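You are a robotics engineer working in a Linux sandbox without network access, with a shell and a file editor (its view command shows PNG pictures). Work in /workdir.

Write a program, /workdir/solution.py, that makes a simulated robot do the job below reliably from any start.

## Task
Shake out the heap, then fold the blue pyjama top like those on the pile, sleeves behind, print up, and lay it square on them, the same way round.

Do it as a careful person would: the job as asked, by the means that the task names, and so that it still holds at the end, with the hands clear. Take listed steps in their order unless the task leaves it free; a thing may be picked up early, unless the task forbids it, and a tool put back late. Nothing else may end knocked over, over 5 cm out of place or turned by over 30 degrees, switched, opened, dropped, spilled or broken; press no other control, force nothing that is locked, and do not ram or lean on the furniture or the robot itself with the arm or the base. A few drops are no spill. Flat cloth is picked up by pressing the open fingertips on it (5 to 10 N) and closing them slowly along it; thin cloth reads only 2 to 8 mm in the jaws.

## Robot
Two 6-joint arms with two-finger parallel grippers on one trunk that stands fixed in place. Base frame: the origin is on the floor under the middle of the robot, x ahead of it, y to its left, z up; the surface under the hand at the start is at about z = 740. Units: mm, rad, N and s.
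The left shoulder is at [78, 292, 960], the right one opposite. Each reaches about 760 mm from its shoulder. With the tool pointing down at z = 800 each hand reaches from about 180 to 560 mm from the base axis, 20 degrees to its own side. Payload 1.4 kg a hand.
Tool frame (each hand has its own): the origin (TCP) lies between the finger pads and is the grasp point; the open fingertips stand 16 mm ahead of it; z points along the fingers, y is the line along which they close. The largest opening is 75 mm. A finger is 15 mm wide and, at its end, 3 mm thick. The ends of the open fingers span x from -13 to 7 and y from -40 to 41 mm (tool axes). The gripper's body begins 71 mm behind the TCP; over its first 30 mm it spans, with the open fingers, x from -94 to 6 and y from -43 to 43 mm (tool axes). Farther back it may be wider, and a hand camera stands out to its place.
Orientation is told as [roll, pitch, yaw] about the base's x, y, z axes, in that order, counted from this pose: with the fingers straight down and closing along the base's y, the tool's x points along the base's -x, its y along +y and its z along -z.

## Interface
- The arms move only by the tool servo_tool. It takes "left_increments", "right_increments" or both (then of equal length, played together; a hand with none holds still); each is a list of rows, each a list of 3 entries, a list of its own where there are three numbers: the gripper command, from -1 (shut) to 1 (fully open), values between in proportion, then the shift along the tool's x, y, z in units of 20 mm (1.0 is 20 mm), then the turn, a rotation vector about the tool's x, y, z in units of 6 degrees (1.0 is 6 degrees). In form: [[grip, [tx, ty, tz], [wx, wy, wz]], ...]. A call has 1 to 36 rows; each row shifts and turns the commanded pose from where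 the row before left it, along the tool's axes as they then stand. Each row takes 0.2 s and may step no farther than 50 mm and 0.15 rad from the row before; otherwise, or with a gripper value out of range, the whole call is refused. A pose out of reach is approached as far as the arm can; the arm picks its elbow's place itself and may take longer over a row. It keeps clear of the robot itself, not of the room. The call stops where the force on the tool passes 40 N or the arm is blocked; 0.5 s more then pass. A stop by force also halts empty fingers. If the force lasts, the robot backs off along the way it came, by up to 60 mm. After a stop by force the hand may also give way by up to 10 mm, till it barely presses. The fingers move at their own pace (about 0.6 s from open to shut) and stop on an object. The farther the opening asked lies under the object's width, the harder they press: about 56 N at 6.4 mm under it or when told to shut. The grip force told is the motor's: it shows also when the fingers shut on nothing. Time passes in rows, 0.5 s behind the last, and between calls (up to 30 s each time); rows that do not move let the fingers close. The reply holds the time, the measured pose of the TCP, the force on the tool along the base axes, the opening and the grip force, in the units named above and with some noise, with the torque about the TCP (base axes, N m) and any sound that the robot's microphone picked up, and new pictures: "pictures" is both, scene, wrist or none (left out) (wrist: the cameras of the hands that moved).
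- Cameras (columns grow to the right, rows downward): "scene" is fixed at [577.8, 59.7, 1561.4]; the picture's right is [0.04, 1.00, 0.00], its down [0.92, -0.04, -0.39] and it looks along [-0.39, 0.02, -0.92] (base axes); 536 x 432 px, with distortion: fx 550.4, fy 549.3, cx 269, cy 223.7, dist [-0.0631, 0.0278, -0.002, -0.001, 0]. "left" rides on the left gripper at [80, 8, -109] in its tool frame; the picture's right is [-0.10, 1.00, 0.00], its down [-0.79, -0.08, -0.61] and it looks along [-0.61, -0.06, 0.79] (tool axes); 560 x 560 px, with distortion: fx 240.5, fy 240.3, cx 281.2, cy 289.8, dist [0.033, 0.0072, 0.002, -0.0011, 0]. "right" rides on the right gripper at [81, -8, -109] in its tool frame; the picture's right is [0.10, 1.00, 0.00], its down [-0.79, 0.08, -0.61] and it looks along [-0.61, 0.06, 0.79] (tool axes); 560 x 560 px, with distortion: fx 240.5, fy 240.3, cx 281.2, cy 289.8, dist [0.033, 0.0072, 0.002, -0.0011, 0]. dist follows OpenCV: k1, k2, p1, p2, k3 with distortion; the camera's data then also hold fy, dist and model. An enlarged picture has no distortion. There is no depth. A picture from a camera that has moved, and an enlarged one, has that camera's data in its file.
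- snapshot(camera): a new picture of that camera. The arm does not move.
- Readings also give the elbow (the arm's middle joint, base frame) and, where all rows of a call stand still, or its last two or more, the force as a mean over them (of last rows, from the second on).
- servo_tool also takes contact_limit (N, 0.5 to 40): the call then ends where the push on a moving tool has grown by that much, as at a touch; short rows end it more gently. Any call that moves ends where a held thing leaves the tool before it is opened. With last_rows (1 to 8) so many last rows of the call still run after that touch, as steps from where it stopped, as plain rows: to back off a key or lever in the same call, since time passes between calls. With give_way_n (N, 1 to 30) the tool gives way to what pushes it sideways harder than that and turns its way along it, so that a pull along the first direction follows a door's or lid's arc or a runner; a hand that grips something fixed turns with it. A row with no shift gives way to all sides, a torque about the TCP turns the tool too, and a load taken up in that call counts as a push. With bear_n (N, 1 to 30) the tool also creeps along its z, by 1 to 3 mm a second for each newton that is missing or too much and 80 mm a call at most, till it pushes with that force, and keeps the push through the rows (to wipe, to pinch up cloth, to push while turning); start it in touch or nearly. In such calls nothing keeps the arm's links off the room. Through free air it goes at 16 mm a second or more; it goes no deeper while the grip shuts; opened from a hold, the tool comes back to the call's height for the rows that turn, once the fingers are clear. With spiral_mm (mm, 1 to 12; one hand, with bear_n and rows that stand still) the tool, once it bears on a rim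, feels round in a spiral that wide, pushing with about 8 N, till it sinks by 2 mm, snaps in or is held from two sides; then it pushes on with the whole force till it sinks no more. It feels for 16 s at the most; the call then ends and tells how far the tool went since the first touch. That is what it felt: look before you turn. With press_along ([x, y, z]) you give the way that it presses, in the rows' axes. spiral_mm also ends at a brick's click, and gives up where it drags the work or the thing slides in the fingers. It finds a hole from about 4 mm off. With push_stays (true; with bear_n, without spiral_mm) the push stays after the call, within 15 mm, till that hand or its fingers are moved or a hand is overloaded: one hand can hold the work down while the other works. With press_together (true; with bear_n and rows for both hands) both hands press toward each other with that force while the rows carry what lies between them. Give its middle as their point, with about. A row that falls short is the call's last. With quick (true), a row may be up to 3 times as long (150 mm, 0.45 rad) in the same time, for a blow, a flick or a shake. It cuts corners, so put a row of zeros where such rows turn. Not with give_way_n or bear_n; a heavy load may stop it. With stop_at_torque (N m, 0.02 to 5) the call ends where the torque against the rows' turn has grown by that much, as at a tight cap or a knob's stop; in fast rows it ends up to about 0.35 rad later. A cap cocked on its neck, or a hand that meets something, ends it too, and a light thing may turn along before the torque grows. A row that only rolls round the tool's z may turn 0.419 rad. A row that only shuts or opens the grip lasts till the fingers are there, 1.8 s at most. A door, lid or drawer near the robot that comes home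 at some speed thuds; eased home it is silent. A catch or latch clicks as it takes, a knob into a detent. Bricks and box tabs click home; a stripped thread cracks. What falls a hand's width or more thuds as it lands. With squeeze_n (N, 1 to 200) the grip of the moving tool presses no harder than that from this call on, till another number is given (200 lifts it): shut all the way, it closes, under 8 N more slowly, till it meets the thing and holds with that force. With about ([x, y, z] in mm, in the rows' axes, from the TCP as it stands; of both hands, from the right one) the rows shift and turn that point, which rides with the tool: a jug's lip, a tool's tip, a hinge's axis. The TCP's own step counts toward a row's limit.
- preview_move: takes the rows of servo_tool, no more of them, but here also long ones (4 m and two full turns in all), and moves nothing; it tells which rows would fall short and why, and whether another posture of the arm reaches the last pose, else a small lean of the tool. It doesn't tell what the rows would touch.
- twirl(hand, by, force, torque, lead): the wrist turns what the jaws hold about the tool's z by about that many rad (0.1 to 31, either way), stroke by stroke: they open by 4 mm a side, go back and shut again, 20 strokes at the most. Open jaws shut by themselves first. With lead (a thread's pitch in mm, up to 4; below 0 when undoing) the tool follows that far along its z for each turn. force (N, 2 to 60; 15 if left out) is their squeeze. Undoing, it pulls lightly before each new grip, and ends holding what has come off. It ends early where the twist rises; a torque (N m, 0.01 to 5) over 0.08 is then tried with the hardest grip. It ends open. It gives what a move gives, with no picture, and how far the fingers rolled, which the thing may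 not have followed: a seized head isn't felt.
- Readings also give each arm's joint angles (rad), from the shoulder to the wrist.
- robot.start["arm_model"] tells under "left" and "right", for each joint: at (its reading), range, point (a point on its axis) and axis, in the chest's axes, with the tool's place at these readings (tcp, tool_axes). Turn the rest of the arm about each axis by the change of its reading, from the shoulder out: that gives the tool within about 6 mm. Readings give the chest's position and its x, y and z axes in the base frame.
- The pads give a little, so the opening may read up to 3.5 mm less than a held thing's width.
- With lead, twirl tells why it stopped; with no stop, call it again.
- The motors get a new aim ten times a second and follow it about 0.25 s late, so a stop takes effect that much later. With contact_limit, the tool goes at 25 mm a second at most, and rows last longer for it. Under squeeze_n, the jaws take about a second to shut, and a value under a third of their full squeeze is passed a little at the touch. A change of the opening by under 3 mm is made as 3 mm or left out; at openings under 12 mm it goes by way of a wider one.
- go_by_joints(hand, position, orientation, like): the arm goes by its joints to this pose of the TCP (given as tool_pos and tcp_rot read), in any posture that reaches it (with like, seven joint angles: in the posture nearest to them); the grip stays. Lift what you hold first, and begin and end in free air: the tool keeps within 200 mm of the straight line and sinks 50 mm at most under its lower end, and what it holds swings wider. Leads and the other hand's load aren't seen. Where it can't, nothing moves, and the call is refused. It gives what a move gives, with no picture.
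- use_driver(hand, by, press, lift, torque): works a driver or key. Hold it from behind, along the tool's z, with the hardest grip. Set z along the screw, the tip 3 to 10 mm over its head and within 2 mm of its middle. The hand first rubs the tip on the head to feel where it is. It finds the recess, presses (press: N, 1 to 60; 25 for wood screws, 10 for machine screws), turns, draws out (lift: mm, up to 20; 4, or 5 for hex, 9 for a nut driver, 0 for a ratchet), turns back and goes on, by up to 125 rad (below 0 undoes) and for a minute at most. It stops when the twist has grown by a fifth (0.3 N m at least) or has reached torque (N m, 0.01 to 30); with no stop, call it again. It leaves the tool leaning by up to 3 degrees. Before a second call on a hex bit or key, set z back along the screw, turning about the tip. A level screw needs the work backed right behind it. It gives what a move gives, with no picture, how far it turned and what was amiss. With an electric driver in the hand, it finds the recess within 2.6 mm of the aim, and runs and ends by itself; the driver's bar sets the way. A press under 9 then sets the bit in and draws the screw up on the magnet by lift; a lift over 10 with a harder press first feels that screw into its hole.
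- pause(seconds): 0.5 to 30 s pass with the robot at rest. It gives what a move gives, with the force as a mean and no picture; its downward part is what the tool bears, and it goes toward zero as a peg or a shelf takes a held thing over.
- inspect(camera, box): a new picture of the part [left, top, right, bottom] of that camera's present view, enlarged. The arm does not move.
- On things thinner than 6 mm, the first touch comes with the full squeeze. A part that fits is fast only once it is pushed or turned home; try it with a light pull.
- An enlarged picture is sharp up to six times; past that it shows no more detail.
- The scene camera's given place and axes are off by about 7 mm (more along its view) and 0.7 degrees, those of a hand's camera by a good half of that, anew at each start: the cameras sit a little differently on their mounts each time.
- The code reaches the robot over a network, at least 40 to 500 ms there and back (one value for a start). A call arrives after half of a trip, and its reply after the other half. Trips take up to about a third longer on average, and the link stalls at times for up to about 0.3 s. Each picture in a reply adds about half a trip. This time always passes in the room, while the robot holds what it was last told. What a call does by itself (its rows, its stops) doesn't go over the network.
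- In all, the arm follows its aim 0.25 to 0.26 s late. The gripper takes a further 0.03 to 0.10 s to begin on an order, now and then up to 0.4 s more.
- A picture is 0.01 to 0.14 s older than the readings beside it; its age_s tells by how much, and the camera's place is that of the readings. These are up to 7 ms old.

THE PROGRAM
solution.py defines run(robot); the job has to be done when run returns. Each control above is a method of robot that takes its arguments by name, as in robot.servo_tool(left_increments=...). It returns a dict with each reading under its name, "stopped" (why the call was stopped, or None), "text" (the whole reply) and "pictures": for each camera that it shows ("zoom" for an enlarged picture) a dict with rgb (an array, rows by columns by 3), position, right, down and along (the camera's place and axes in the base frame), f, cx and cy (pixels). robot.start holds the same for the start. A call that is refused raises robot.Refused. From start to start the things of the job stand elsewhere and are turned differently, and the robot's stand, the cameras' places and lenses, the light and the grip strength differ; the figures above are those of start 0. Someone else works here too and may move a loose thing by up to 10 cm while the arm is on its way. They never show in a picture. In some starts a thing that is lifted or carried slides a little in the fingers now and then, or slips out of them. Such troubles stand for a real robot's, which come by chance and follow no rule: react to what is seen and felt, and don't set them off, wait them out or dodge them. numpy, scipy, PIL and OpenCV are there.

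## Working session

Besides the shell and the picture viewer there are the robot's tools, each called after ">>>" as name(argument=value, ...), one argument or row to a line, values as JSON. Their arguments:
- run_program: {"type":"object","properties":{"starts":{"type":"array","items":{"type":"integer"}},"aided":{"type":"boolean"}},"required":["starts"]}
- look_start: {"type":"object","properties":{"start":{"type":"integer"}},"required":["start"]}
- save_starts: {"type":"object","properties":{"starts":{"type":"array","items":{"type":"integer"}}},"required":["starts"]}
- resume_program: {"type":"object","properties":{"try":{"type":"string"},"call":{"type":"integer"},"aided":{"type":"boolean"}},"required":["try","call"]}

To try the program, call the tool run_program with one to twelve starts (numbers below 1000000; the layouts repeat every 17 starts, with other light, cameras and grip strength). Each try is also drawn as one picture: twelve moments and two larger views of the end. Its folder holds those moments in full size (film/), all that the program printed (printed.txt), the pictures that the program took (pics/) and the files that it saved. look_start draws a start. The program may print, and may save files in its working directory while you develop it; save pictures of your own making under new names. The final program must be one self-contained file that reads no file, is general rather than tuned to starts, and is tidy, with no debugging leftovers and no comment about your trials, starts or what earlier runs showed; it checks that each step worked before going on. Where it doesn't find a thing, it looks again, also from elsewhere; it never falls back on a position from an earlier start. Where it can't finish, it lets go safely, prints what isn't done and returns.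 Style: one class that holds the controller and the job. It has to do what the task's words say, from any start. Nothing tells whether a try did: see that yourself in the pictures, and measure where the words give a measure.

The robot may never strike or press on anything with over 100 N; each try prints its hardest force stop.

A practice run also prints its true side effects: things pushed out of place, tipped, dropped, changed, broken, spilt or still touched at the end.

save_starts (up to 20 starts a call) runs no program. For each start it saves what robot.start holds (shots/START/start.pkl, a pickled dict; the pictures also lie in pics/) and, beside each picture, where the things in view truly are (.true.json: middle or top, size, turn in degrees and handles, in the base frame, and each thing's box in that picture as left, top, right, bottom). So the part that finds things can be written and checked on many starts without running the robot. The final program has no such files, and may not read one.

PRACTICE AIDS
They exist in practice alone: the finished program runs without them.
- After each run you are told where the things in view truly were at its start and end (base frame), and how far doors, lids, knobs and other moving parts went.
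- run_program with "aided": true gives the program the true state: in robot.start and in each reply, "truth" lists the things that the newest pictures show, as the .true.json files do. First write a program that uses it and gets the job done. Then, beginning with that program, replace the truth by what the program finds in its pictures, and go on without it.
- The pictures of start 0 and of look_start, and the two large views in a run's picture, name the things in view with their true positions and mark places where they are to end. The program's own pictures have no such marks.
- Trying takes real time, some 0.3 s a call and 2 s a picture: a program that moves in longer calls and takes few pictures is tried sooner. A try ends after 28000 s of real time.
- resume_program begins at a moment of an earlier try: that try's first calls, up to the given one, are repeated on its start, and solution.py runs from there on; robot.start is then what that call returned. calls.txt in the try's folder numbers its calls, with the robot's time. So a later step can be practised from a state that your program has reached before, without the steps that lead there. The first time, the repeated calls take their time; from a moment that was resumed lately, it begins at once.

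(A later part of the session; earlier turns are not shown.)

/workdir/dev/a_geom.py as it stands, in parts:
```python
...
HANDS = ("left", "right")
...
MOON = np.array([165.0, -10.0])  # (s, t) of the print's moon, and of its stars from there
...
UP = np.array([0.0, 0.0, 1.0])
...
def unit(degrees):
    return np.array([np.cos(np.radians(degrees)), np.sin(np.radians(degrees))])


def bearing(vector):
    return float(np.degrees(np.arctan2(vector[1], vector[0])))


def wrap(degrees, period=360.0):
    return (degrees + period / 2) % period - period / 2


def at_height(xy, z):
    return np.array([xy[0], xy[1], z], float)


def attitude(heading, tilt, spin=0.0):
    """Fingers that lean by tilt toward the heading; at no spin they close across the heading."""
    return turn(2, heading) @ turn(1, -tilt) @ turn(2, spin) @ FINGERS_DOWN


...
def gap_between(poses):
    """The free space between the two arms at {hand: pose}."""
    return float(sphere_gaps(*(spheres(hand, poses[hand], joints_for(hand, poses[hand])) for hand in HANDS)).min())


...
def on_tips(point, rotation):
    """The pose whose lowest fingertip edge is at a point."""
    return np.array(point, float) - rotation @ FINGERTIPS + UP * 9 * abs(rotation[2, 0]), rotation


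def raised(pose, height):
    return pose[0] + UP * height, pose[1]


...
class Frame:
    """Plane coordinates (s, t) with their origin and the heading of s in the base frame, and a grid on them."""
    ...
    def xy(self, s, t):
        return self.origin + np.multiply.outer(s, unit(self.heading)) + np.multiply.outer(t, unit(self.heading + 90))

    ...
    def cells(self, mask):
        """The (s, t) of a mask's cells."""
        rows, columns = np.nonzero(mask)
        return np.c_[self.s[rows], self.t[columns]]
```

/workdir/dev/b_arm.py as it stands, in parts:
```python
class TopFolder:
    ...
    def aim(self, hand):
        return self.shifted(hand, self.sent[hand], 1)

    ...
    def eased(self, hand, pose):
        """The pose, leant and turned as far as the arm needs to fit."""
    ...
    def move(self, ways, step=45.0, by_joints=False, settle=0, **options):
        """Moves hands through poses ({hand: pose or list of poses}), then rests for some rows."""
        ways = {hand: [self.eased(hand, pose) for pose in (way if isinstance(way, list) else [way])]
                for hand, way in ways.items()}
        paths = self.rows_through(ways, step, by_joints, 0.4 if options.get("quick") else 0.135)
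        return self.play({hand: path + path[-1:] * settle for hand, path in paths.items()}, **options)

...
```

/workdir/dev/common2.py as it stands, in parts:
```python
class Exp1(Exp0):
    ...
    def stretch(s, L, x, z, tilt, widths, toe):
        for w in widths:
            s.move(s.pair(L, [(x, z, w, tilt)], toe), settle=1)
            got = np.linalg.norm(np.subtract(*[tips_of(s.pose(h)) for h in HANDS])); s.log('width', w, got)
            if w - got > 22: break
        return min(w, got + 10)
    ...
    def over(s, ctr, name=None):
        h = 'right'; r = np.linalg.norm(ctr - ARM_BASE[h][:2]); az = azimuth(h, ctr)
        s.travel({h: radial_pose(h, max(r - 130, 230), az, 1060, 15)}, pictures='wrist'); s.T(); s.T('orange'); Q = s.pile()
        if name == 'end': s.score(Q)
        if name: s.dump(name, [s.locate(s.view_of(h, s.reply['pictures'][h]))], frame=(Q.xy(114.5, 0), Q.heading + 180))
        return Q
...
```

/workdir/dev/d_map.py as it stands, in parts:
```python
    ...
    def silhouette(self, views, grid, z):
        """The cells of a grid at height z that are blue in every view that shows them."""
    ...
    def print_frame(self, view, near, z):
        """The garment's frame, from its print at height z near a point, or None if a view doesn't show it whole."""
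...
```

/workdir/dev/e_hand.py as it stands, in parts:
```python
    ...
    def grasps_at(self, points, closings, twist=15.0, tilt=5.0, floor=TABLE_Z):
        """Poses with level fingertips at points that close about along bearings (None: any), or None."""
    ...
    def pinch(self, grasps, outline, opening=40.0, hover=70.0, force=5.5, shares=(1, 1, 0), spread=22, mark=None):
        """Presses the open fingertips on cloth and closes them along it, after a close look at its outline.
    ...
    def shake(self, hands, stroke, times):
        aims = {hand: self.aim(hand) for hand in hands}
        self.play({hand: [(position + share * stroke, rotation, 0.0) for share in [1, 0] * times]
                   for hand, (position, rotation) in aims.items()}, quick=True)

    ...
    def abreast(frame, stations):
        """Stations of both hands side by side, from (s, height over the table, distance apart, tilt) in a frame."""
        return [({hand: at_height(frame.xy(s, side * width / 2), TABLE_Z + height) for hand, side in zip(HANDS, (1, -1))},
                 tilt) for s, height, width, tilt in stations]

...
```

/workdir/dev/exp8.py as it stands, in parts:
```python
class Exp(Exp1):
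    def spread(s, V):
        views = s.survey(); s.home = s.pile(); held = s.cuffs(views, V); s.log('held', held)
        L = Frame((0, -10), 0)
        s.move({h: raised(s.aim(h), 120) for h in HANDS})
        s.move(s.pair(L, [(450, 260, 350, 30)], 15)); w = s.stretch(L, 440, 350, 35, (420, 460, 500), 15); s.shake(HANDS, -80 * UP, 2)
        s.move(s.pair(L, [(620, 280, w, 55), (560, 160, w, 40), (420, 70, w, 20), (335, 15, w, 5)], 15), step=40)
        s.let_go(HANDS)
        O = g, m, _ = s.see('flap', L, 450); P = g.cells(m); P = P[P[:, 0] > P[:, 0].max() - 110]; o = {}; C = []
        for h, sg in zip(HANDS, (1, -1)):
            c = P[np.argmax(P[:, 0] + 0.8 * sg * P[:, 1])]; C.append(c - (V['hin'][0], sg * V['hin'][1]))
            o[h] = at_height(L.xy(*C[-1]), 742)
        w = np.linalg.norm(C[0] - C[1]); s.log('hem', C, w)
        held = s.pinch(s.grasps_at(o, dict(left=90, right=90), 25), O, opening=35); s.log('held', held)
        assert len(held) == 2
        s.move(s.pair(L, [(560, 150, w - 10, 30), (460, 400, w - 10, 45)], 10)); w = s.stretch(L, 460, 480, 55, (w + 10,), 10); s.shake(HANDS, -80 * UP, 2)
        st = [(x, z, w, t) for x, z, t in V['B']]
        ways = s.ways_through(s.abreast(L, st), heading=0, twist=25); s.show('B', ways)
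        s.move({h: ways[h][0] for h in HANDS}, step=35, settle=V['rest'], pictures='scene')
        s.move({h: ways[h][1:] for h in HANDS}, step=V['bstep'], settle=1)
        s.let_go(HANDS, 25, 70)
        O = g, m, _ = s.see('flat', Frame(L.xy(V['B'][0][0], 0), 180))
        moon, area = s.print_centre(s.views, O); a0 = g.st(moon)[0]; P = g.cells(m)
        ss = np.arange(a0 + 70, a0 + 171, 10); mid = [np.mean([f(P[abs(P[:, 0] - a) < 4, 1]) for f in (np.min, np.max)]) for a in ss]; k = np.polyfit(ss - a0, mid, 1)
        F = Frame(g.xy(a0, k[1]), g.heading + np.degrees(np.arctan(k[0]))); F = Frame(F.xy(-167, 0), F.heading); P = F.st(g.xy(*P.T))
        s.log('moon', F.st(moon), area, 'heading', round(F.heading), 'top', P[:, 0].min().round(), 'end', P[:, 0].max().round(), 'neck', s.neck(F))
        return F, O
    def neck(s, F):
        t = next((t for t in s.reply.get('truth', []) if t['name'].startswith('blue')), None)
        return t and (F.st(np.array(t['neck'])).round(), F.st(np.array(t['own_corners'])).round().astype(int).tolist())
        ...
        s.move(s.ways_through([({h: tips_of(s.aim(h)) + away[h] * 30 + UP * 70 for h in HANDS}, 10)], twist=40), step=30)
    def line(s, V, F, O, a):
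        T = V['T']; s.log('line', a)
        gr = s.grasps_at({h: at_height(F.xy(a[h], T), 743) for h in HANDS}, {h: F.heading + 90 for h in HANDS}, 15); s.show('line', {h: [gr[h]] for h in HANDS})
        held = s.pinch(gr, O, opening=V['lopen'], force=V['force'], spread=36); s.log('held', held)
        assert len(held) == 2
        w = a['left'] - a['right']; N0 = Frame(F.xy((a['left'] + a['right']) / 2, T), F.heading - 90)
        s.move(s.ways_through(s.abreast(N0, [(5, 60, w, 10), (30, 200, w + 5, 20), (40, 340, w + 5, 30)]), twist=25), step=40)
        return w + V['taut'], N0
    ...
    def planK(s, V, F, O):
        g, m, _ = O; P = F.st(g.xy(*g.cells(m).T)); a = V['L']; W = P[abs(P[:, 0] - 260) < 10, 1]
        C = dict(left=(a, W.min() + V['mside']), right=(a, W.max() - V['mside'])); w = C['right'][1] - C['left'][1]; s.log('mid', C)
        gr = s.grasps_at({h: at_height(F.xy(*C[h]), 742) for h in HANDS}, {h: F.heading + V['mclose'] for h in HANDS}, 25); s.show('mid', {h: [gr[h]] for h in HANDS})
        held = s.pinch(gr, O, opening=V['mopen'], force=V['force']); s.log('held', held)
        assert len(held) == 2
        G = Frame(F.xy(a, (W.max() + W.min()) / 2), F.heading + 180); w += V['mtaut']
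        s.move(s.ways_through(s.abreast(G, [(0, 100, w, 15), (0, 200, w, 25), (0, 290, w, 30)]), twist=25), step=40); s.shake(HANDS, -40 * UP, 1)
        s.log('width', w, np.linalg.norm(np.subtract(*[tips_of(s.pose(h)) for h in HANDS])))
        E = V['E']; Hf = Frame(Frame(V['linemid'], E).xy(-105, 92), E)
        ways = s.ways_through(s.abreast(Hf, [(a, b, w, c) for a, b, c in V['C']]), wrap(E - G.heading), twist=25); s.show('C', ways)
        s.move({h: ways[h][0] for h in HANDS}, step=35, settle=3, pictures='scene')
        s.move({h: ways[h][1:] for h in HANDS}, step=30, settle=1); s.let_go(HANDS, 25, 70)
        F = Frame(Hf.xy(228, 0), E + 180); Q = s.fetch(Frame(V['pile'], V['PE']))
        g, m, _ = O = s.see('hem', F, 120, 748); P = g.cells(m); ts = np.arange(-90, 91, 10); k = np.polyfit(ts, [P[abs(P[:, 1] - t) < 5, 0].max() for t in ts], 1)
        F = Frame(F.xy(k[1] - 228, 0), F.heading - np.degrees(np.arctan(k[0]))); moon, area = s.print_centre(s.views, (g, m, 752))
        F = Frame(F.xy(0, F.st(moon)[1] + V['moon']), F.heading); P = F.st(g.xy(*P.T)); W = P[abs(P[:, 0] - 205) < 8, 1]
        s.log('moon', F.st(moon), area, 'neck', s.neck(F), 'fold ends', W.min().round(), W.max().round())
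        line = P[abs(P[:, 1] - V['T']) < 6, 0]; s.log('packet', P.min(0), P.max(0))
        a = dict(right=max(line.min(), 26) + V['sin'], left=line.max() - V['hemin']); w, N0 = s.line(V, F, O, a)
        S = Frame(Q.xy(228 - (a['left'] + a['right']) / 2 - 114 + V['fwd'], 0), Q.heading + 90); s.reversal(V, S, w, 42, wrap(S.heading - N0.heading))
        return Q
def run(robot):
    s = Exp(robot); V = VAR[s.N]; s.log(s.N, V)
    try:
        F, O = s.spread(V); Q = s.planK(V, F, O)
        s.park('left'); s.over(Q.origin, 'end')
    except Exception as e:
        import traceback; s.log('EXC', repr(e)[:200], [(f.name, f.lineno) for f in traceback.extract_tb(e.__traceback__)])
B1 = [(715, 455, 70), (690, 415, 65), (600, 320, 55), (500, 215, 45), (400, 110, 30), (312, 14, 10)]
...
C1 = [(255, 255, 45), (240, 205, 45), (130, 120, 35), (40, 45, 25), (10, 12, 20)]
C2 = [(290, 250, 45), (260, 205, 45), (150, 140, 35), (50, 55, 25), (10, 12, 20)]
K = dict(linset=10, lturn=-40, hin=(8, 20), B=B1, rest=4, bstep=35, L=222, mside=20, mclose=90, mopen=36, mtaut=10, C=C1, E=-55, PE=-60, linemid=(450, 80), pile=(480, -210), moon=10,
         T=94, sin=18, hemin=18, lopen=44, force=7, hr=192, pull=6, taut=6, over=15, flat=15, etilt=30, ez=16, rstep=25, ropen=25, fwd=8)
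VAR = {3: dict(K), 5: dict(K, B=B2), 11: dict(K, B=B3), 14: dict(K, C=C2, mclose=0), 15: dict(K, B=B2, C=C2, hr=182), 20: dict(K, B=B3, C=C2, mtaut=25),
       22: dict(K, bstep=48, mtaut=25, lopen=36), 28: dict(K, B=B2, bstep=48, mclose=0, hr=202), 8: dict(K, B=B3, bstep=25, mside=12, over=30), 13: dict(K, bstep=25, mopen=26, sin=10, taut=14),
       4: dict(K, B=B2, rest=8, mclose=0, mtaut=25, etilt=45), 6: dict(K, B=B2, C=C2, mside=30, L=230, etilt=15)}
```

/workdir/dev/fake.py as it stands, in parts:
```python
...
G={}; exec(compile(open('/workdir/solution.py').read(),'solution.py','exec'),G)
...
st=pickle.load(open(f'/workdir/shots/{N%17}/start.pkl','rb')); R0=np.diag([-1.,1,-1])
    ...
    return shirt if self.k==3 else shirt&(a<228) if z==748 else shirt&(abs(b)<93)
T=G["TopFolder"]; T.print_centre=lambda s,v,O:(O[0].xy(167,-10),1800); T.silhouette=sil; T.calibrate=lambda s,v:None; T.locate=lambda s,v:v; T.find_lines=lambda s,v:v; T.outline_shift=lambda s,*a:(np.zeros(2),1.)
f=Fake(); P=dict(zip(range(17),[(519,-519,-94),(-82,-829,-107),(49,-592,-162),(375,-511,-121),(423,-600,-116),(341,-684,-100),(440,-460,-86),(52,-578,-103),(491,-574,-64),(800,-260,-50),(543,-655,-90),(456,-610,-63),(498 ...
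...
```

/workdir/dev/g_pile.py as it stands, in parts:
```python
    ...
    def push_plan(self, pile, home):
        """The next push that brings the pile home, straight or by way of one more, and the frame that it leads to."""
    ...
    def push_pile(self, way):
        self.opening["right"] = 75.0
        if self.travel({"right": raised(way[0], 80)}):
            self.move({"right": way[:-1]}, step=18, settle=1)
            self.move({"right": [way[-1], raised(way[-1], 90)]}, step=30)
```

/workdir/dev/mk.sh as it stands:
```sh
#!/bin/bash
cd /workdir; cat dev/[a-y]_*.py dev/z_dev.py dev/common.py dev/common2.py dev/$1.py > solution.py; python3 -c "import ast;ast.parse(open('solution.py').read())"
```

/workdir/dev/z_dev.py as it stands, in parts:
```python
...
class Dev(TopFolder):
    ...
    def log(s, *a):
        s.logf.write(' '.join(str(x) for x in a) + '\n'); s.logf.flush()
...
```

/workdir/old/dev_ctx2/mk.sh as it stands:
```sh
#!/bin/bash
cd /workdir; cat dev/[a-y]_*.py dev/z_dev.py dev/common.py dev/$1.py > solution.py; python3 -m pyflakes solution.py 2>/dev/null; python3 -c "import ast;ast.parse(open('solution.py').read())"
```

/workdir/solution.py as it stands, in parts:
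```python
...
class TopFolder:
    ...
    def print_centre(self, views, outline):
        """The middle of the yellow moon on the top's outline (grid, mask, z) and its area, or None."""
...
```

```bash
cd /workdir; export OMP_NUM_THREADS=1
python3 - <<'E'
t=open('dev/exp8.py').read()
def rep(a,b):
    global t
    assert a in t,a
    t=t.replace(a,b)
rep('''        s.move({h: raised(s.aim(h), 120) for h in HANDS})
        s.move(s.pair(L, [(450, 260, 350, 30)], 15)); w = s.stretch(L, 440, 350, 35, (420, 460, 500), 15); s.shake(HANDS, -80 * UP, 2)
        s.move(s.pair(L, [(620, 280, w, 55), (560, 160, w, 40), (420, 70, w, 20), (335, 15, w, 5)], 15), step=40)
''','''        s.move({h: raised(s.aim(h), 120) for h in HANDS}); c0 = bearing(s.aim('right')[1][:, 1]); s.spin = V['sp']
        s.move(s.pair(L, [(450, 260, 350, 30)], 15), by_joints=True); w = s.stretch(L, 440, 350, 35, (420, 460, 500), 15); s.shake(HANDS, -80 * UP, 2)
        s.log('twist', round(c0), round(bearing(s.aim('right')[1][:, 1])))
        s.move(s.pair(L, [(660, 350, w, 60)], 15), step=35, settle=2)
        s.move(s.pair(L, [(640, 295, w, 55), (545, 185, w, 40), (430, 75, w, 20), (345, 15, w, 5)], 15), step=V['astep']); s.spin = 0
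''')
rep('''class Exp(Exp1):
''','''class Exp(Exp1):
    spin = 0
    def pair(s, frame, stations, toe_in=0.0):
        ways = {hand: [] for hand in HANDS}
        for points, tilt in s.abreast(frame, stations):
            for hand, side in zip(HANDS, (1, -1)):
                ways[hand].append(s.eased(hand, on_tips(points[hand], attitude(frame.heading - side * toe_in, tilt, s.spin * (side < 0)))))
        return ways
    def cuffs(s, views, V):
        g = Frame((450, 0), 0, (-350, 350), (-550, 450)); m = s.silhouette(views[2:], g, 744); P = g.cells(m)
        H = cv2.convexHull(P.astype(np.float32))[:, 0]; D = np.linalg.norm(H[:, None] - H, axis=2); i, j = np.unravel_index(D.argmax(), D.shape)
        ends = sorted([g.xy(*H[i]), g.xy(*H[j])], key=lambda p: -p[1]); a = bearing(ends[0] - ends[1])
        o = dict(left=at_height(Frame(ends[0], a).xy(-10, 0), 743), right=at_height(Frame(ends[1], a).xy(*V['rat']), 743))
        gr = s.grasps_at(o, dict(left=a + 50, right=a + 90 + V['po']), 20); s.log('gap', gap_between(gr), 'axis', round(a), 'closing', [round(wrap(bearing(gr[h][1][:, 1]) - a - 90)) for h in HANDS])
        return s.pinch(gr, (g, m, 744), opening=V['copen'], hover=120)
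    def garment(s, near, z):
        Fs = [F for F in (s.print_frame(v, near, z) for v in s.views) if F]
        return Frame(np.mean([F.origin for F in Fs], 0), bearing(sum(unit(F.heading) for F in Fs))) if Fs else None
''')
i,j=t.index("        moon, area = s.print_centre(s.views, O)"),t.index("        return F, O")
t=t[:i]+'''        F = s.garment(g.xy(165, 0), 746); P = F.st(g.xy(*g.cells(m).T))
        s.log('FLAT heading', round(F.heading), 'top', P[:, 0].min().round(), 'end', P[:, 0].max().round(), 'neck', s.neck(F), 'sides', [[int(f(P[abs(P[:, 0] - a) < 4, 1])) for f in (np.min, np.max)] for a in (220, 260, 300, 340)])
'''+t[j:]
rep("opening=V['mopen'], force=V['force'])","opening=V['mopen'], force=V['force'], mark=(F, 746, F.heading))")
rep("s.line(V, F, O, a)","s.line(V, F, O, a, M)"); rep("def line(s, V, F, O, a)","def line(s, V, F, O, a, M)")
rep("force=V['force'], spread=36)","force=V['force'], spread=30, mark=M and (M, 754, F.heading + 90))")
i,j=t.index("        F = Frame(F.xy(k[1] - 228, 0)"),t.index("        a = dict(right=")
t=t[:i]+'''        F = Frame(F.xy(k[1] - 217, 0), F.heading - np.degrees(np.arctan(k[0]))); M = s.garment(F.xy(165, 0), 754); Lc = 217
        if M: Lc = 217 + 165 - F.st(M.xy(*MOON))[0]; skew = wrap(M.heading - F.heading); hd = F.heading + skew / 2; F = Frame(Frame(M.xy(*MOON), hd).xy(*-MOON), hd); s.log('skew', round(skew))
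        P = F.st(g.xy(*P.T)); W = P[abs(P[:, 0] - Lc + 22) < 8, 1]
        s.log('HALF L', round(Lc), 'neck', s.neck(F), 'fold ends', W.min().round(), W.max().round(), 'packet', P.min(0).round(), P.max(0).round())
        line = P[abs(P[:, 1] - V['T']) < 6, 0]
'''+t[j:]
rep("right=max(line.min(), 26) + V['sin']","right=np.clip(2 * Lc - 416, 26, 50) + V['sin']")
rep("Q.xy(228 - (a['left'] + a['right']) / 2 - 114 + V['fwd'], 0)","Q.xy(Lc / 2 - (a['left'] + a['right']) / 2 + V['fwd'], 0)")
rep('''s.over(Q.origin, 'end')
''','''Q = s.over(Q.origin, 'end'); home = s.home
        for k in range(4):
            if np.linalg.norm(Q.origin - home.origin) < 15: break
            t0 = time.time(); way, to = s.push_plan(Q, home); s.log('push', Q.origin, Q.heading, '->', to.origin, round(to.heading), 'cpu', round(time.time() - t0, 1), way and [round(np.degrees(np.arccos(-p[1][2, 2]))) for p in way])
            if not way: break
            s.push_pile(way); Q = s.over(to.origin, 'end'); s.T('green')
        s.log('home', home.origin, home.heading, 'at', Q.origin, Q.heading)
''')
t=t[:t.index('B2 = ')]+'''C2 = [(290, 250, 45), (260, 205, 45), (150, 140, 35), (50, 55, 25), (10, 12, 20)]
K = dict(rat=(20, 0), po=0, sp=0, copen=35, astep=38, hin=(8, 20), B=B1, rest=4, bstep=30, L=217, mside=20, mclose=0, mopen=36, mtaut=10, C=C2, E=-55, PE=-60, linemid=(450, 80), pile=(480, -210),
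         T=94, sin=20, hemin=18, lopen=44, force=7, hr=196, pull=6, taut=6, over=15, flat=15, etilt=30, ez=16, rstep=25, ropen=25, fwd=6)
VAR = {3: dict(K, rat=(8, -5)), 5: dict(K, sp=70, etilt=55), 11: dict(K, sp=-70, lopen=34), 14: dict(K, po=-60, sp=70, etilt=55, lopen=34), 15: dict(K, po=-60, taut=16), 20: dict(K, po=-90, mtaut=22, etilt=65, ez=22),
       22: dict(K, po=45, hemin=12, taut=16), 28: dict(K, rat=(16, -35), mside=14, etilt=55, pull=16), 8: dict(K, rat=(26, -62), lopen=34, taut=16, etilt=55), 13: dict(K, po=45, sp=70, mopen=28, pull=16),
       4: dict(K, rat=(16, -35), sp=70, mtaut=22, force=9), 6: dict(K, rat=(10, -8), po=-45, copen=26, etilt=55, over=30)}
'''
open('dev/exp9.py','w').write(t)
t=open('dev/fake.py').read()
t=t.replace("T.print_centre=lambda s,v,O:(O[0].xy(167,-10),1800);","T.print_frame=lambda s,v,near,z:G['Frame'](G['Frame'](near,180 if z<750 else 125).xy(-165,10),180 if z<750 else 125);")
open('dev/fake.py','w').write(t)
E
dev/mk.sh exp9; for n in 3 5 11 14 15 20 22 8 13 6; do python3 dev/fake.py $n; grep -E "EXC|^gap|twist|^rev|^push" tmp/dry_start$n/log.txt | cut -c1-250; done
```

```text
3 ok t 123
gap 44.334127154801905 axis 130 closing [143, -158]
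twist 62 105
rev tilt/closing {'left': [(54, 52), (48, 54), (46, 56), (45, 56), (33, 50), (28, 50), (27, 50)], 'right': [(26, -155), (28, -153), (31, -152), (32, -152), (33, -160), (32, -165), (32, -166)]} gap 44
push [ 480. -210.] -60 -> [ 480. -210.] -60 cpu 2.6 None
5 ok t 139
gap 45.0592450522507 axis 130 closing [143, -24]
twist -164 171
rev tilt/closing {'left': [(54, 52), (48, 54), (46, 56), (45, 56), (33, 50), (41, 58), (38, 59)], 'right': [(26, -155), (28, -153), (31, -152), (32, -152), (33, -160), (53, -162), (48, -163)]} gap 43
push [ 480. -210.] -60 -> [ 543.6 -560.1] -30 cpu 1.2 [24, 24, 24, 24, 24]
push [ 543.6 -560.1] -30.009826942407912 -> [ 543.6 -560.1] -30 cpu 5.3 None
11 ok t 140
gap 45.0592450522507 axis 130 closing [143, -24]
twist -164 39
rev tilt/closing {'left': [(54, 52), (48, 54), (46, 56), (45, 56), (33, 50), (27, 50), (27, 50)], 'right': [(26, -155), (28, -153), (31, -152), (32, -152), (33, -160), (32, -165), (32, -166)]} gap 44
push [ 480. -210.] -60 -> [ 565.3 -519.9] -20 cpu 1.3 [24, 24, 24, 24, 24]
push [ 565.3 -519.9] -20.267428669939818 -> [ 565.3 -519.9] -20 cpu 5.3 None
14 ok t 125
gap 44.92070030297846 axis 130 closing [143, -62]
twist 158 171
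rev tilt/closing {'left': [(54, 52), (48, 54), (46, 56), (45, 56), (33, 50), (42, 57), (43, 57)], 'right': [(26, -155), (28, -153), (31, -152), (32, -152), (33, -160), (46, -168), (48, -169)]} gap 44
push [ 480. -210.] -60 -> [ 480. -210.] -60 cpu 3.7 None
15 ok t 149
gap 44.92070030297846 axis 130 closing [143, -62]
twist 158 105
rev tilt/closing {'left': [(48, 46), (43, 50), (46, 58), (45, 58), (31, 52), (24, 50), (23, 50)], 'right': [(27, -151), (27, -151), (35, -151), (37, -151), (38, -159), (34, -164), (34, -165)]} gap 44
push [ 480. -210.] -60 -> [ 543.  -504.8] -32 cpu 2.5 [24, 24, 24, 24, 24]
push [ 543.  -504.8] -31.733098081755784 -> [ 409. -653.] -13 cpu 0.1 [16, 13, 4, 4, 4]
20 ok t 123
gap 44.92919489087049 axis 130 closing [143, -90]
twist 130 105
rev tilt/closing {'left': [(54, 52), (48, 54), (46, 56), (45, 56), (33, 50), (44, 59), (47, 62)], 'right': [(26, -155), (28, -153), (31, -152), (32, -152), (33, -160), (47, -167), (52, -168)]} gap 44
push [ 480. -210.] -60 -> [ 480. -210.] -60 cpu 3.5 None
22 ok t 139
gap 44.88104055665809 axis 130 closing [142, -132]
twist 87 105
rev tilt/closing {'left': [(48, 37), (42, 40), (46, 42), (45, 41), (34, 38), (34, 36), (37, 35)], 'right': [(26, -155), (27, -155), (40, -157), (41, -157), (33, -163), (25, -165), (21, -164)]} gap 40
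push [ 480. -210.] -60 -> [ 543.6 -560.1] -30 cpu 1.6 [24, 24, 24, 24, 24]
push [ 543.6 -560.1] -30.009826942407912 -> [ 543.6 -560.1] -30 cpu 7.9 None
8 ok t 138
gap 92.91382025976031 axis 130 closing [-44, -38]
twist -178 105
rev tilt/closing {'left': [(48, 46), (43, 50), (46, 58), (45, 58), (31, 52), (38, 57), (36, 58)], 'right': [(27, -151), (27, -151), (35, -151), (37, -151), (38, -159), (52, -165), (48, -165)]} gap 44
push [ 480. -210.] -60 -> [ 550.1 -523.6] -18 cpu 1.6 [24, 24, 24, 24, 24]
push [ 550.1 -523.6] -18.107769579518674 -> [ 550.1 -523.6] -18 cpu 8.1 None
13 ok t 137
gap 44.88104055665809 axis 130 closing [142, -132]
twist 87 171
rev tilt/closing {'left': [(54, 52), (48, 54), (46, 56), (45, 56), (33, 50), (27, 50), (27, 50)], 'right': [(26, -155), (28, -153), (31, -152), (32, -152), (33, -160), (32, -166), (32, -167)]} gap 44
push [ 480. -210.] -60 -> [ 567.4 -537.6] -16 cpu 1.8 [24, 24, 24, 24, 24]
push [ 567.4 -537.6] -15.527317854225032 -> [ 567.4 -537.6] -16 cpu 9.2 None
6 ok t 144
gap 74.62308302541283 axis 130 closing [-44, -49]
twist 171 105
rev tilt/closing {'left': [(54, 52), (48, 54), (46, 55), (45, 56), (33, 50), (41, 57), (42, 57)], 'right': [(26, -155), (28, -153), (30, -152), (33, -152), (33, -160), (47, -167), (49, -168)]} gap 44
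push [ 480. -210.] -60 -> [ 508.9 -387.8] -37 cpu 2.4 [24, 24, 24, 24, 24]
push [ 508.9 -387.8] -36.724039864067706 -> [ 440. -460.] -22 cpu 0.2 [9, 6, 4, 4, 4]
```

```bash
cd /workdir; export OMP_NUM_THREADS=1
sed -i 's/for k in range(4):/for k in range(0):/' dev/exp9.py; dev/mk.sh exp9; python3 dev/fake.py 5
```

```text
5 ok t 127
```

>>> run_program(
  starts=[3,5,11,14,15,20,22,28,8,13,4,6],
  aided=true,
)

```text
start 3: the program ran to its end; ended at 175 s after 62 calls; force stops 0; side effects: pyjama pile was pushed out of place; picture: runs/023_start3/film.png
truly, at the start (base frame, mm): blue pyjama top middle [360.0, 139.0, 771.0], its own corners (two of the hem, then the upper outer ends) [[291.0, 101.0, 741.0], [354.0, 139.0, 742.0], [447.0, 66.0, 741.0], [280.0, 186.0, 741.0]], the middle of its top edge [447.0, 151.0, 745.0], 21% lying open
truly, at the end (base frame, mm): blue pyjama top middle [456.0, -178.0, 799.0], its own corners (two of the hem, then the upper outer ends) [[415.0, -225.0, 798.0], [451.0, -136.0, 804.0], [479.0, -224.0, 787.0], [424.0, -228.0, 783.0]], the middle of its top edge [528.0, -270.0, 783.0], 26% lying open; folded orange pyjama top middle [479.0, -214.0, 771.0], turned -148.0 degrees; folded green pyjama top middle [477.0, -210.0, 750.0], turned -150.0 degrees

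start 5: the program ran to its end; ended at 175 s after 62 calls; force stops 0; side effects: pyjama pile was pushed out of place; picture: runs/023_start5/film.png
truly, at the start (base frame, mm): blue pyjama top middle [436.0, 78.0, 771.0], its own corners (two of the hem, then the upper outer ends) [[358.0, 70.0, 741.0], [431.0, 80.0, 742.0], [488.0, -23.0, 741.0], [381.0, 153.0, 741.0]], the middle of its top edge [521.0, 55.0, 745.0], 20% lying open
truly, at the end (base frame, mm): blue pyjama top middle [482.0, -216.0, 802.0], its own corners (two of the hem, then the upper outer ends) [[548.0, -295.0, 791.0], [487.0, -302.0, 801.0], [521.0, -226.0, 799.0], [441.0, -222.0, 789.0]], the middle of its top edge [547.0, -292.0, 797.0], 25% lying open; folded orange pyjama top middle [492.0, -224.0, 771.0], turned -147.0 degrees; folded green pyjama top middle [489.0, -220.0, 750.0], turned -150.0 degrees

start 11: the program ran to its end; ended at 166 s after 62 calls; force stops 0; side effects: pyjama pile was pushed out of place; picture: runs/023_start11/film.png
truly, at the start (base frame, mm): blue pyjama top middle [452.0, 57.0, 771.0], its own corners (two of the hem, then the upper outer ends) [[374.0, 61.0, 741.0], [447.0, 60.0, 742.0], [489.0, -50.0, 741.0], [409.0, 140.0, 741.0]], the middle of its top edge [533.0, 22.0, 745.0], 21% lying open
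truly, at the end (base frame, mm): blue pyjama top middle [462.0, -192.0, 804.0], its own corners (two of the hem, then the upper outer ends) [[491.0, -268.0, 783.0], [496.0, -264.0, 794.0], [477.0, -213.0, 793.0], [443.0, -198.0, 783.0]], the middle of its top edge [542.0, -261.0, 801.0], 24% lying open; folded orange pyjama top middle [475.0, -211.0, 771.0], turned -143.0 degrees; folded green pyjama top middle [473.0, -206.0, 750.0], turned -145.0 degrees

start 14: the program ran to its end; ended at 157 s after 62 calls; force stops 0; side effects: pyjama pile was pushed out of place; picture: runs/023_start14/film.png
truly, at the start (base frame, mm): blue pyjama top middle [373.0, 100.0, 771.0], its own corners (two of the hem, then the upper outer ends) [[295.0, 90.0, 741.0], [367.0, 102.0, 742.0], [428.0, 1.0, 741.0], [315.0, 173.0, 741.0]], the middle of its top edge [459.0, 79.0, 745.0], 20% lying open
truly, at the end (base frame, mm): blue pyjama top middle [467.0, -179.0, 797.0], its own corners (two of the hem, then the upper outer ends) [[471.0, -233.0, 795.0], [481.0, -272.0, 793.0], [504.0, -220.0, 790.0], [407.0, -188.0, 782.0]], the middle of its top edge [534.0, -278.0, 786.0], 26% lying open; folded orange pyjama top middle [472.0, -206.0, 771.0], turned -157.0 degrees; folded green pyjama top middle [474.0, -204.0, 750.0], turned -160.0 degrees

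start 15: the program ran to its end; ended at 170 s after 61 calls; force stops 0; side effects: pyjama pile was pushed out of place; picture: runs/023_start15/film.png
truly, at the start (base frame, mm): blue pyjama top middle [399.0, 142.0, 771.0], its own corners (two of the hem, then the upper outer ends) [[324.0, 163.0, 741.0], [395.0, 146.0, 742.0], [411.0, 29.0, 741.0], [375.0, 232.0, 741.0]], the middle of its top edge [470.0, 90.0, 745.0], 20% lying open
truly, at the end (base frame, mm): blue pyjama top middle [490.0, -200.0, 796.0], its own corners (two of the hem, then the upper outer ends) [[556.0, -287.0, 783.0], [494.0, -298.0, 790.0], [474.0, -186.0, 797.0], [476.0, -217.0, 783.0]], the middle of its top edge [567.0, -272.0, 797.0], 29% lying open; folded orange pyjama top middle [488.0, -203.0, 771.0], turned -141.0 degrees; folded green pyjama top middle [486.0, -198.0, 750.0], turned -143.0 degrees

start 20: the program ran to its end; ended at 159 s after 62 calls; force stops 0; side effects: pyjama pile was pushed out of place; picture: runs/023_start20/film.png
truly, at the start (base frame, mm): blue pyjama top middle [360.0, 139.0, 771.0], its own corners (two of the hem, then the upper outer ends) [[291.0, 101.0, 741.0], [354.0, 139.0, 742.0], [447.0, 66.0, 741.0], [280.0, 186.0, 741.0]], the middle of its top edge [447.0, 151.0, 745.0], 21% lying open
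truly, at the end (base frame, mm): blue pyjama top middle [457.0, -177.0, 799.0], its own corners (two of the hem, then the upper outer ends) [[437.0, -244.0, 795.0], [483.0, -168.0, 802.0], [489.0, -219.0, 788.0], [410.0, -210.0, 783.0]], the middle of its top edge [536.0, -263.0, 783.0], 26% lying open; folded orange pyjama top middle [479.0, -212.0, 771.0], turned -148.0 degrees; folded green pyjama top middle [477.0, -208.0, 750.0], turned -151.0 degrees

start 22: the program ran to its end; ended at 179 s after 62 calls; force stops 0; side effects: pyjama pile was pushed out of place; picture: runs/023_start22/film.png
truly, at the start (base frame, mm): blue pyjama top middle [436.0, 78.0, 771.0], its own corners (two of the hem, then the upper outer ends) [[358.0, 70.0, 741.0], [431.0, 80.0, 742.0], [488.0, -23.0, 741.0], [381.0, 153.0, 741.0]], the middle of its top edge [521.0, 55.0, 745.0], 20% lying open
truly, at the end (base frame, mm): blue pyjama top middle [478.0, -218.0, 797.0], its own corners (two of the hem, then the upper outer ends) [[561.0, -297.0, 784.0], [471.0, -288.0, 792.0], [495.0, -222.0, 786.0], [443.0, -236.0, 782.0]], the middle of its top edge [542.0, -291.0, 791.0], 29% lying open; folded orange pyjama top middle [495.0, -224.0, 771.0], turned -147.0 degrees; folded green pyjama top middle [480.0, -222.0, 750.0], turned -148.0 degrees

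start 28: the program ran to its end; ended at 169 s after 62 calls; force stops 0; side effects: pyjama pile was pushed out of place; picture: runs/023_start28/film.png
truly, at the start (base frame, mm): blue pyjama top middle [452.0, 57.0, 771.0], its own corners (two of the hem, then the upper outer ends) [[374.0, 61.0, 741.0], [447.0, 60.0, 742.0], [489.0, -50.0, 741.0], [409.0, 140.0, 741.0]], the middle of its top edge [533.0, 22.0, 745.0], 21% lying open
truly, at the end (base frame, mm): blue pyjama top middle [462.0, -194.0, 799.0], its own corners (two of the hem, then the upper outer ends) [[519.0, -248.0, 783.0], [464.0, -285.0, 793.0], [497.0, -230.0, 786.0], [421.0, -186.0, 783.0]], the middle of its top edge [542.0, -254.0, 789.0], 25% lying open; folded orange pyjama top middle [481.0, -214.0, 771.0], turned -140.0 degrees; folded green pyjama top middle [473.0, -208.0, 750.0], turned -141.0 degrees

start 8: the program ran to its end; ended at 60 s after 22 calls; force stops 0; side effects: pyjama top is still touched; picture: runs/023_start8/film.png
truly, at the start (base frame, mm): blue pyjama top middle [493.0, 34.0, 771.0], its own corners (two of the hem, then the upper outer ends) [[421.0, 4.0, 741.0], [488.0, 35.0, 742.0], [572.0, -48.0, 741.0], [419.0, 90.0, 741.0]], the middle of its top edge [582.0, 36.0, 745.0], 21% lying open
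truly, at the end (base frame, mm): blue pyjama top middle [555.0, 223.0, 758.0], its own corners (two of the hem, then the upper outer ends) [[650.0, 363.0, 732.0], [576.0, 106.0, 741.0], [516.0, 84.0, 754.0], [382.0, 250.0, 741.0]], the middle of its top edge [599.0, 189.0, 771.0], 29% lying open

start 13: the program ran to its end; ended at 90 s after 34 calls; force stops 0; side effects: pyjama top is still touched; picture: runs/023_start13/film.png
truly, at the start (base frame, mm): blue pyjama top middle [455.0, 94.0, 771.0], its own corners (two of the hem, then the upper outer ends) [[377.0, 92.0, 741.0], [450.0, 96.0, 742.0], [499.0, -11.0, 741.0], [407.0, 173.0, 741.0]], the middle of its top edge [538.0, 63.0, 745.0], 21% lying open
truly, at the end (base frame, mm): blue pyjama top middle [455.0, -11.0, 745.0], its own corners (two of the hem, then the upper outer ends) [[335.0, 127.0, 751.0], [334.0, -145.0, 746.0], [567.0, -204.0, 760.0], [534.0, 202.0, 746.0]], the middle of its top edge [639.0, -18.0, 742.0], 79% lying open

start 4: the program ran to its end; ended at 166 s after 61 calls; force stops 0; side effects: pyjama pile was pushed out of place; picture: runs/023_start4/film.png
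truly, at the start (base frame, mm): blue pyjama top middle [475.0, 56.0, 771.0], its own corners (two of the hem, then the upper outer ends) [[398.0, 42.0, 741.0], [470.0, 58.0, 742.0], [536.0, -40.0, 741.0], [414.0, 126.0, 741.0]], the middle of its top edge [562.0, 40.0, 745.0], 21% lying open
truly, at the end (base frame, mm): blue pyjama top middle [454.0, -201.0, 795.0], its own corners (two of the hem, then the upper outer ends) [[505.0, -280.0, 785.0], [460.0, -325.0, 783.0], [460.0, -233.0, 786.0], [429.0, -227.0, 782.0]], the middle of its top edge [520.0, -281.0, 793.0], 29% lying open; folded orange pyjama top middle [480.0, -217.0, 771.0], turned -149.0 degrees; folded green pyjama top middle [478.0, -213.0, 750.0], turned -151.0 degrees

start 6: the program ran to its end; ended at 160 s after 62 calls; force stops 0; side effects: pyjama pile was pushed out of place; picture: runs/023_start6/film.png
truly, at the start (base frame, mm): blue pyjama top middle [521.0, 175.0, 771.0], its own corners (two of the hem, then the upper outer ends) [[443.0, 182.0, 741.0], [516.0, 178.0, 742.0], [553.0, 66.0, 741.0], [481.0, 259.0, 741.0]], the middle of its top edge [600.0, 136.0, 745.0], 21% lying open
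truly, at the end (base frame, mm): blue pyjama top middle [475.0, -214.0, 796.0], its own corners (two of the hem, then the upper outer ends) [[549.0, -274.0, 789.0], [482.0, -314.0, 797.0], [490.0, -221.0, 787.0], [460.0, -247.0, 782.0]], the middle of its top edge [549.0, -298.0, 787.0], 30% lying open; folded orange pyjama top middle [489.0, -222.0, 771.0], turned -142.0 degrees; folded green pyjama top middle [457.0, -233.0, 750.0], turned -136.0 degrees
```

```bash
cd /workdir; export OMP_NUM_THREADS=1; python3 dev/st.py 023 '3,5,11,14,15,20,22,28,8,13,4,6' 'flap,flat,hem,end' 2 8; for k in 3 5 11 14 15 20 22 28 8 13 4 6; do echo "== $k" $(grep -E "^twist|^skew|^mark" runs/023_start$k/log.txt); grep -E "^HALF|EXC|SCORE" runs/023_start$k/log.txt | tr -d ',()' | sed 's/array//;s/\. / /g;s/  */ /g'; done
```

```text
== 3 twist 88 105 skew 1 mark [-3.8 7.7] -0.6
HALF L 217 neck [17 -4.] [[67 -133] [114 55] [111 178] [144 -211]] fold ends -165.0 158.0 packet [ 12 -219.] [218 195.]
SCORE corners [[77 -80] [70 91] [-155 60] [-107 -88]] neck [73 12.] top 837.0 own [[-25 -60] [-81 18] [8 -5] [-17 -54]]
== 5 twist -153 171 skew 2 mark [-7.8 2.8] 0.3
HALF L 212 neck [ 2 -13.] [[35 -133] [55 104] [87 220] [101 -166]] fold ends -179.0 143.0 packet [ 4 -198.] [214 218.]
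SCORE corners [[87 -94] [100 71] [-109 60] [-100 -77]] neck [87 9.] top 845.0 own [[90 8] [63 -47] [17 23] [-29 -42]]
== 11 twist -162 39 skew 9 mark [-9.7 4.5] 1.3
HALF L 210 neck [ 28 -24.] [[14 -129] [90 84] [90 188] [161 -211]] fold ends -192.0 148.0 packet [ 10 -213.] [215 196.]
SCORE corners [[82 -89] [83 77] [-108 59] [-112 -51]] neck [80 23.] top 847.0 own [[55 -22] [55 -15] [3 0] [-30 -18]]
== 14 twist 149 171 skew 1 mark [-7.2 2.1] 0.1
HALF L 226 neck [ 19 -17.] [[36 -141] [82 75] [91 188] [134 -199]] fold ends -163.0 153.0 packet [ 4 -212.] [228 202.]
SCORE corners [[89 -80] [98 85] [-131 80] [-103 -80]] neck [91 29.] top 822.0 own [[24 -11] [64 -18] [25 24] [-42 -53]]
== 15 twist 131 105 skew -6 mark [9.4 1.4] -0.1
HALF L 213 neck [ 4 -6.] [[26 -187] [29 72] [106 195] [91 -219]] fold ends -158.0 161.0 packet [ -15 -209.] [217 197.]
SCORE corners [[99 -60] [121 102] [-113 64] [-82 -103]] neck [103 18.] top 822.0 own [[108 0] [78 -55] [-22 0] [3 -18]]
== 20 twist 146 105 skew 5 mark [-4.4 9. ] 1.1
HALF L 211 neck [ 17 -11.] [[43 -136] [74 76] [105 189] [141 -152]] fold ends -170.0 156.0 packet [ 5 -200.] [214 197.]
SCORE corners [[74 -85] [70 92] [-155 53] [-107 -85]] neck [73 21.] top 834.0 own [[5 -53] [-35 27] [11 5] [-38 -57]]
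== 22 twist 78 105 skew 5 mark [-9.4 2.6] -1.5
HALF L 204 neck [13 -2.] [[42 -133] [69 94] [87 178] [142 -178]] fold ends -181.0 156.0 packet [ 3 -197.] [209 187.]
SCORE corners [[92 -92] [106 81] [-117 73] [-100 -89]] neck [82 3.] top 826.0 own [[97 16] [41 -55] [-2 1] [-18 -50]]
== 28 twist -167 105 skew 3 mark [-11.2 0.5] -1.3
HALF L 223 neck [ 27 -19.] [[35 -142] [92 84] [80 142] [145 -168]] fold ends -178.0 151.0 packet [ 11 -204.] [225 166.]
SCORE corners [[75 -103] [73 76] [-121 73] [-110 -74]] neck [70 21.] top 839.0 own [[50 7] [43 -59] [23 2] [-60 -28]]
== 8 twist 95 105
EXC AssertionError ['run' 960 'spread' 897]
== 13 twist 76 171
EXC AssertionError ['run' 960 'planK' 939]
== 4 twist 65 171 skew -1 mark [-5.4 1.8] -0.4
HALF L 211 neck [25 5.] [[28 -134] [23 149] [79 161] [137 -220]] fold ends -185.0 152.0 packet [ 6 -220.] [213 182.]
SCORE corners [[90 -102] [82 79] [-135 68] [-118 -93]] neck [75 1.] top 823.0 own [[67 -11] [82 -73] [3 -25] [-18 -49]]
== 6 twist 151 105 skew -1 mark [-1.8 -0.7] -0.1
HALF L 223 neck [14 -3.] [[36 -129] [49 115] [131 163] [142 -167]] fold ends -173.0 149.0 packet [ 6 -196.] [225 178.]
SCORE corners [[84 -102] [94 86] [-110 86] [-108 -89]] neck [97 0.] top 829.0 own [[78 15] [68 -62] [0 1] [2 -38]]
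```

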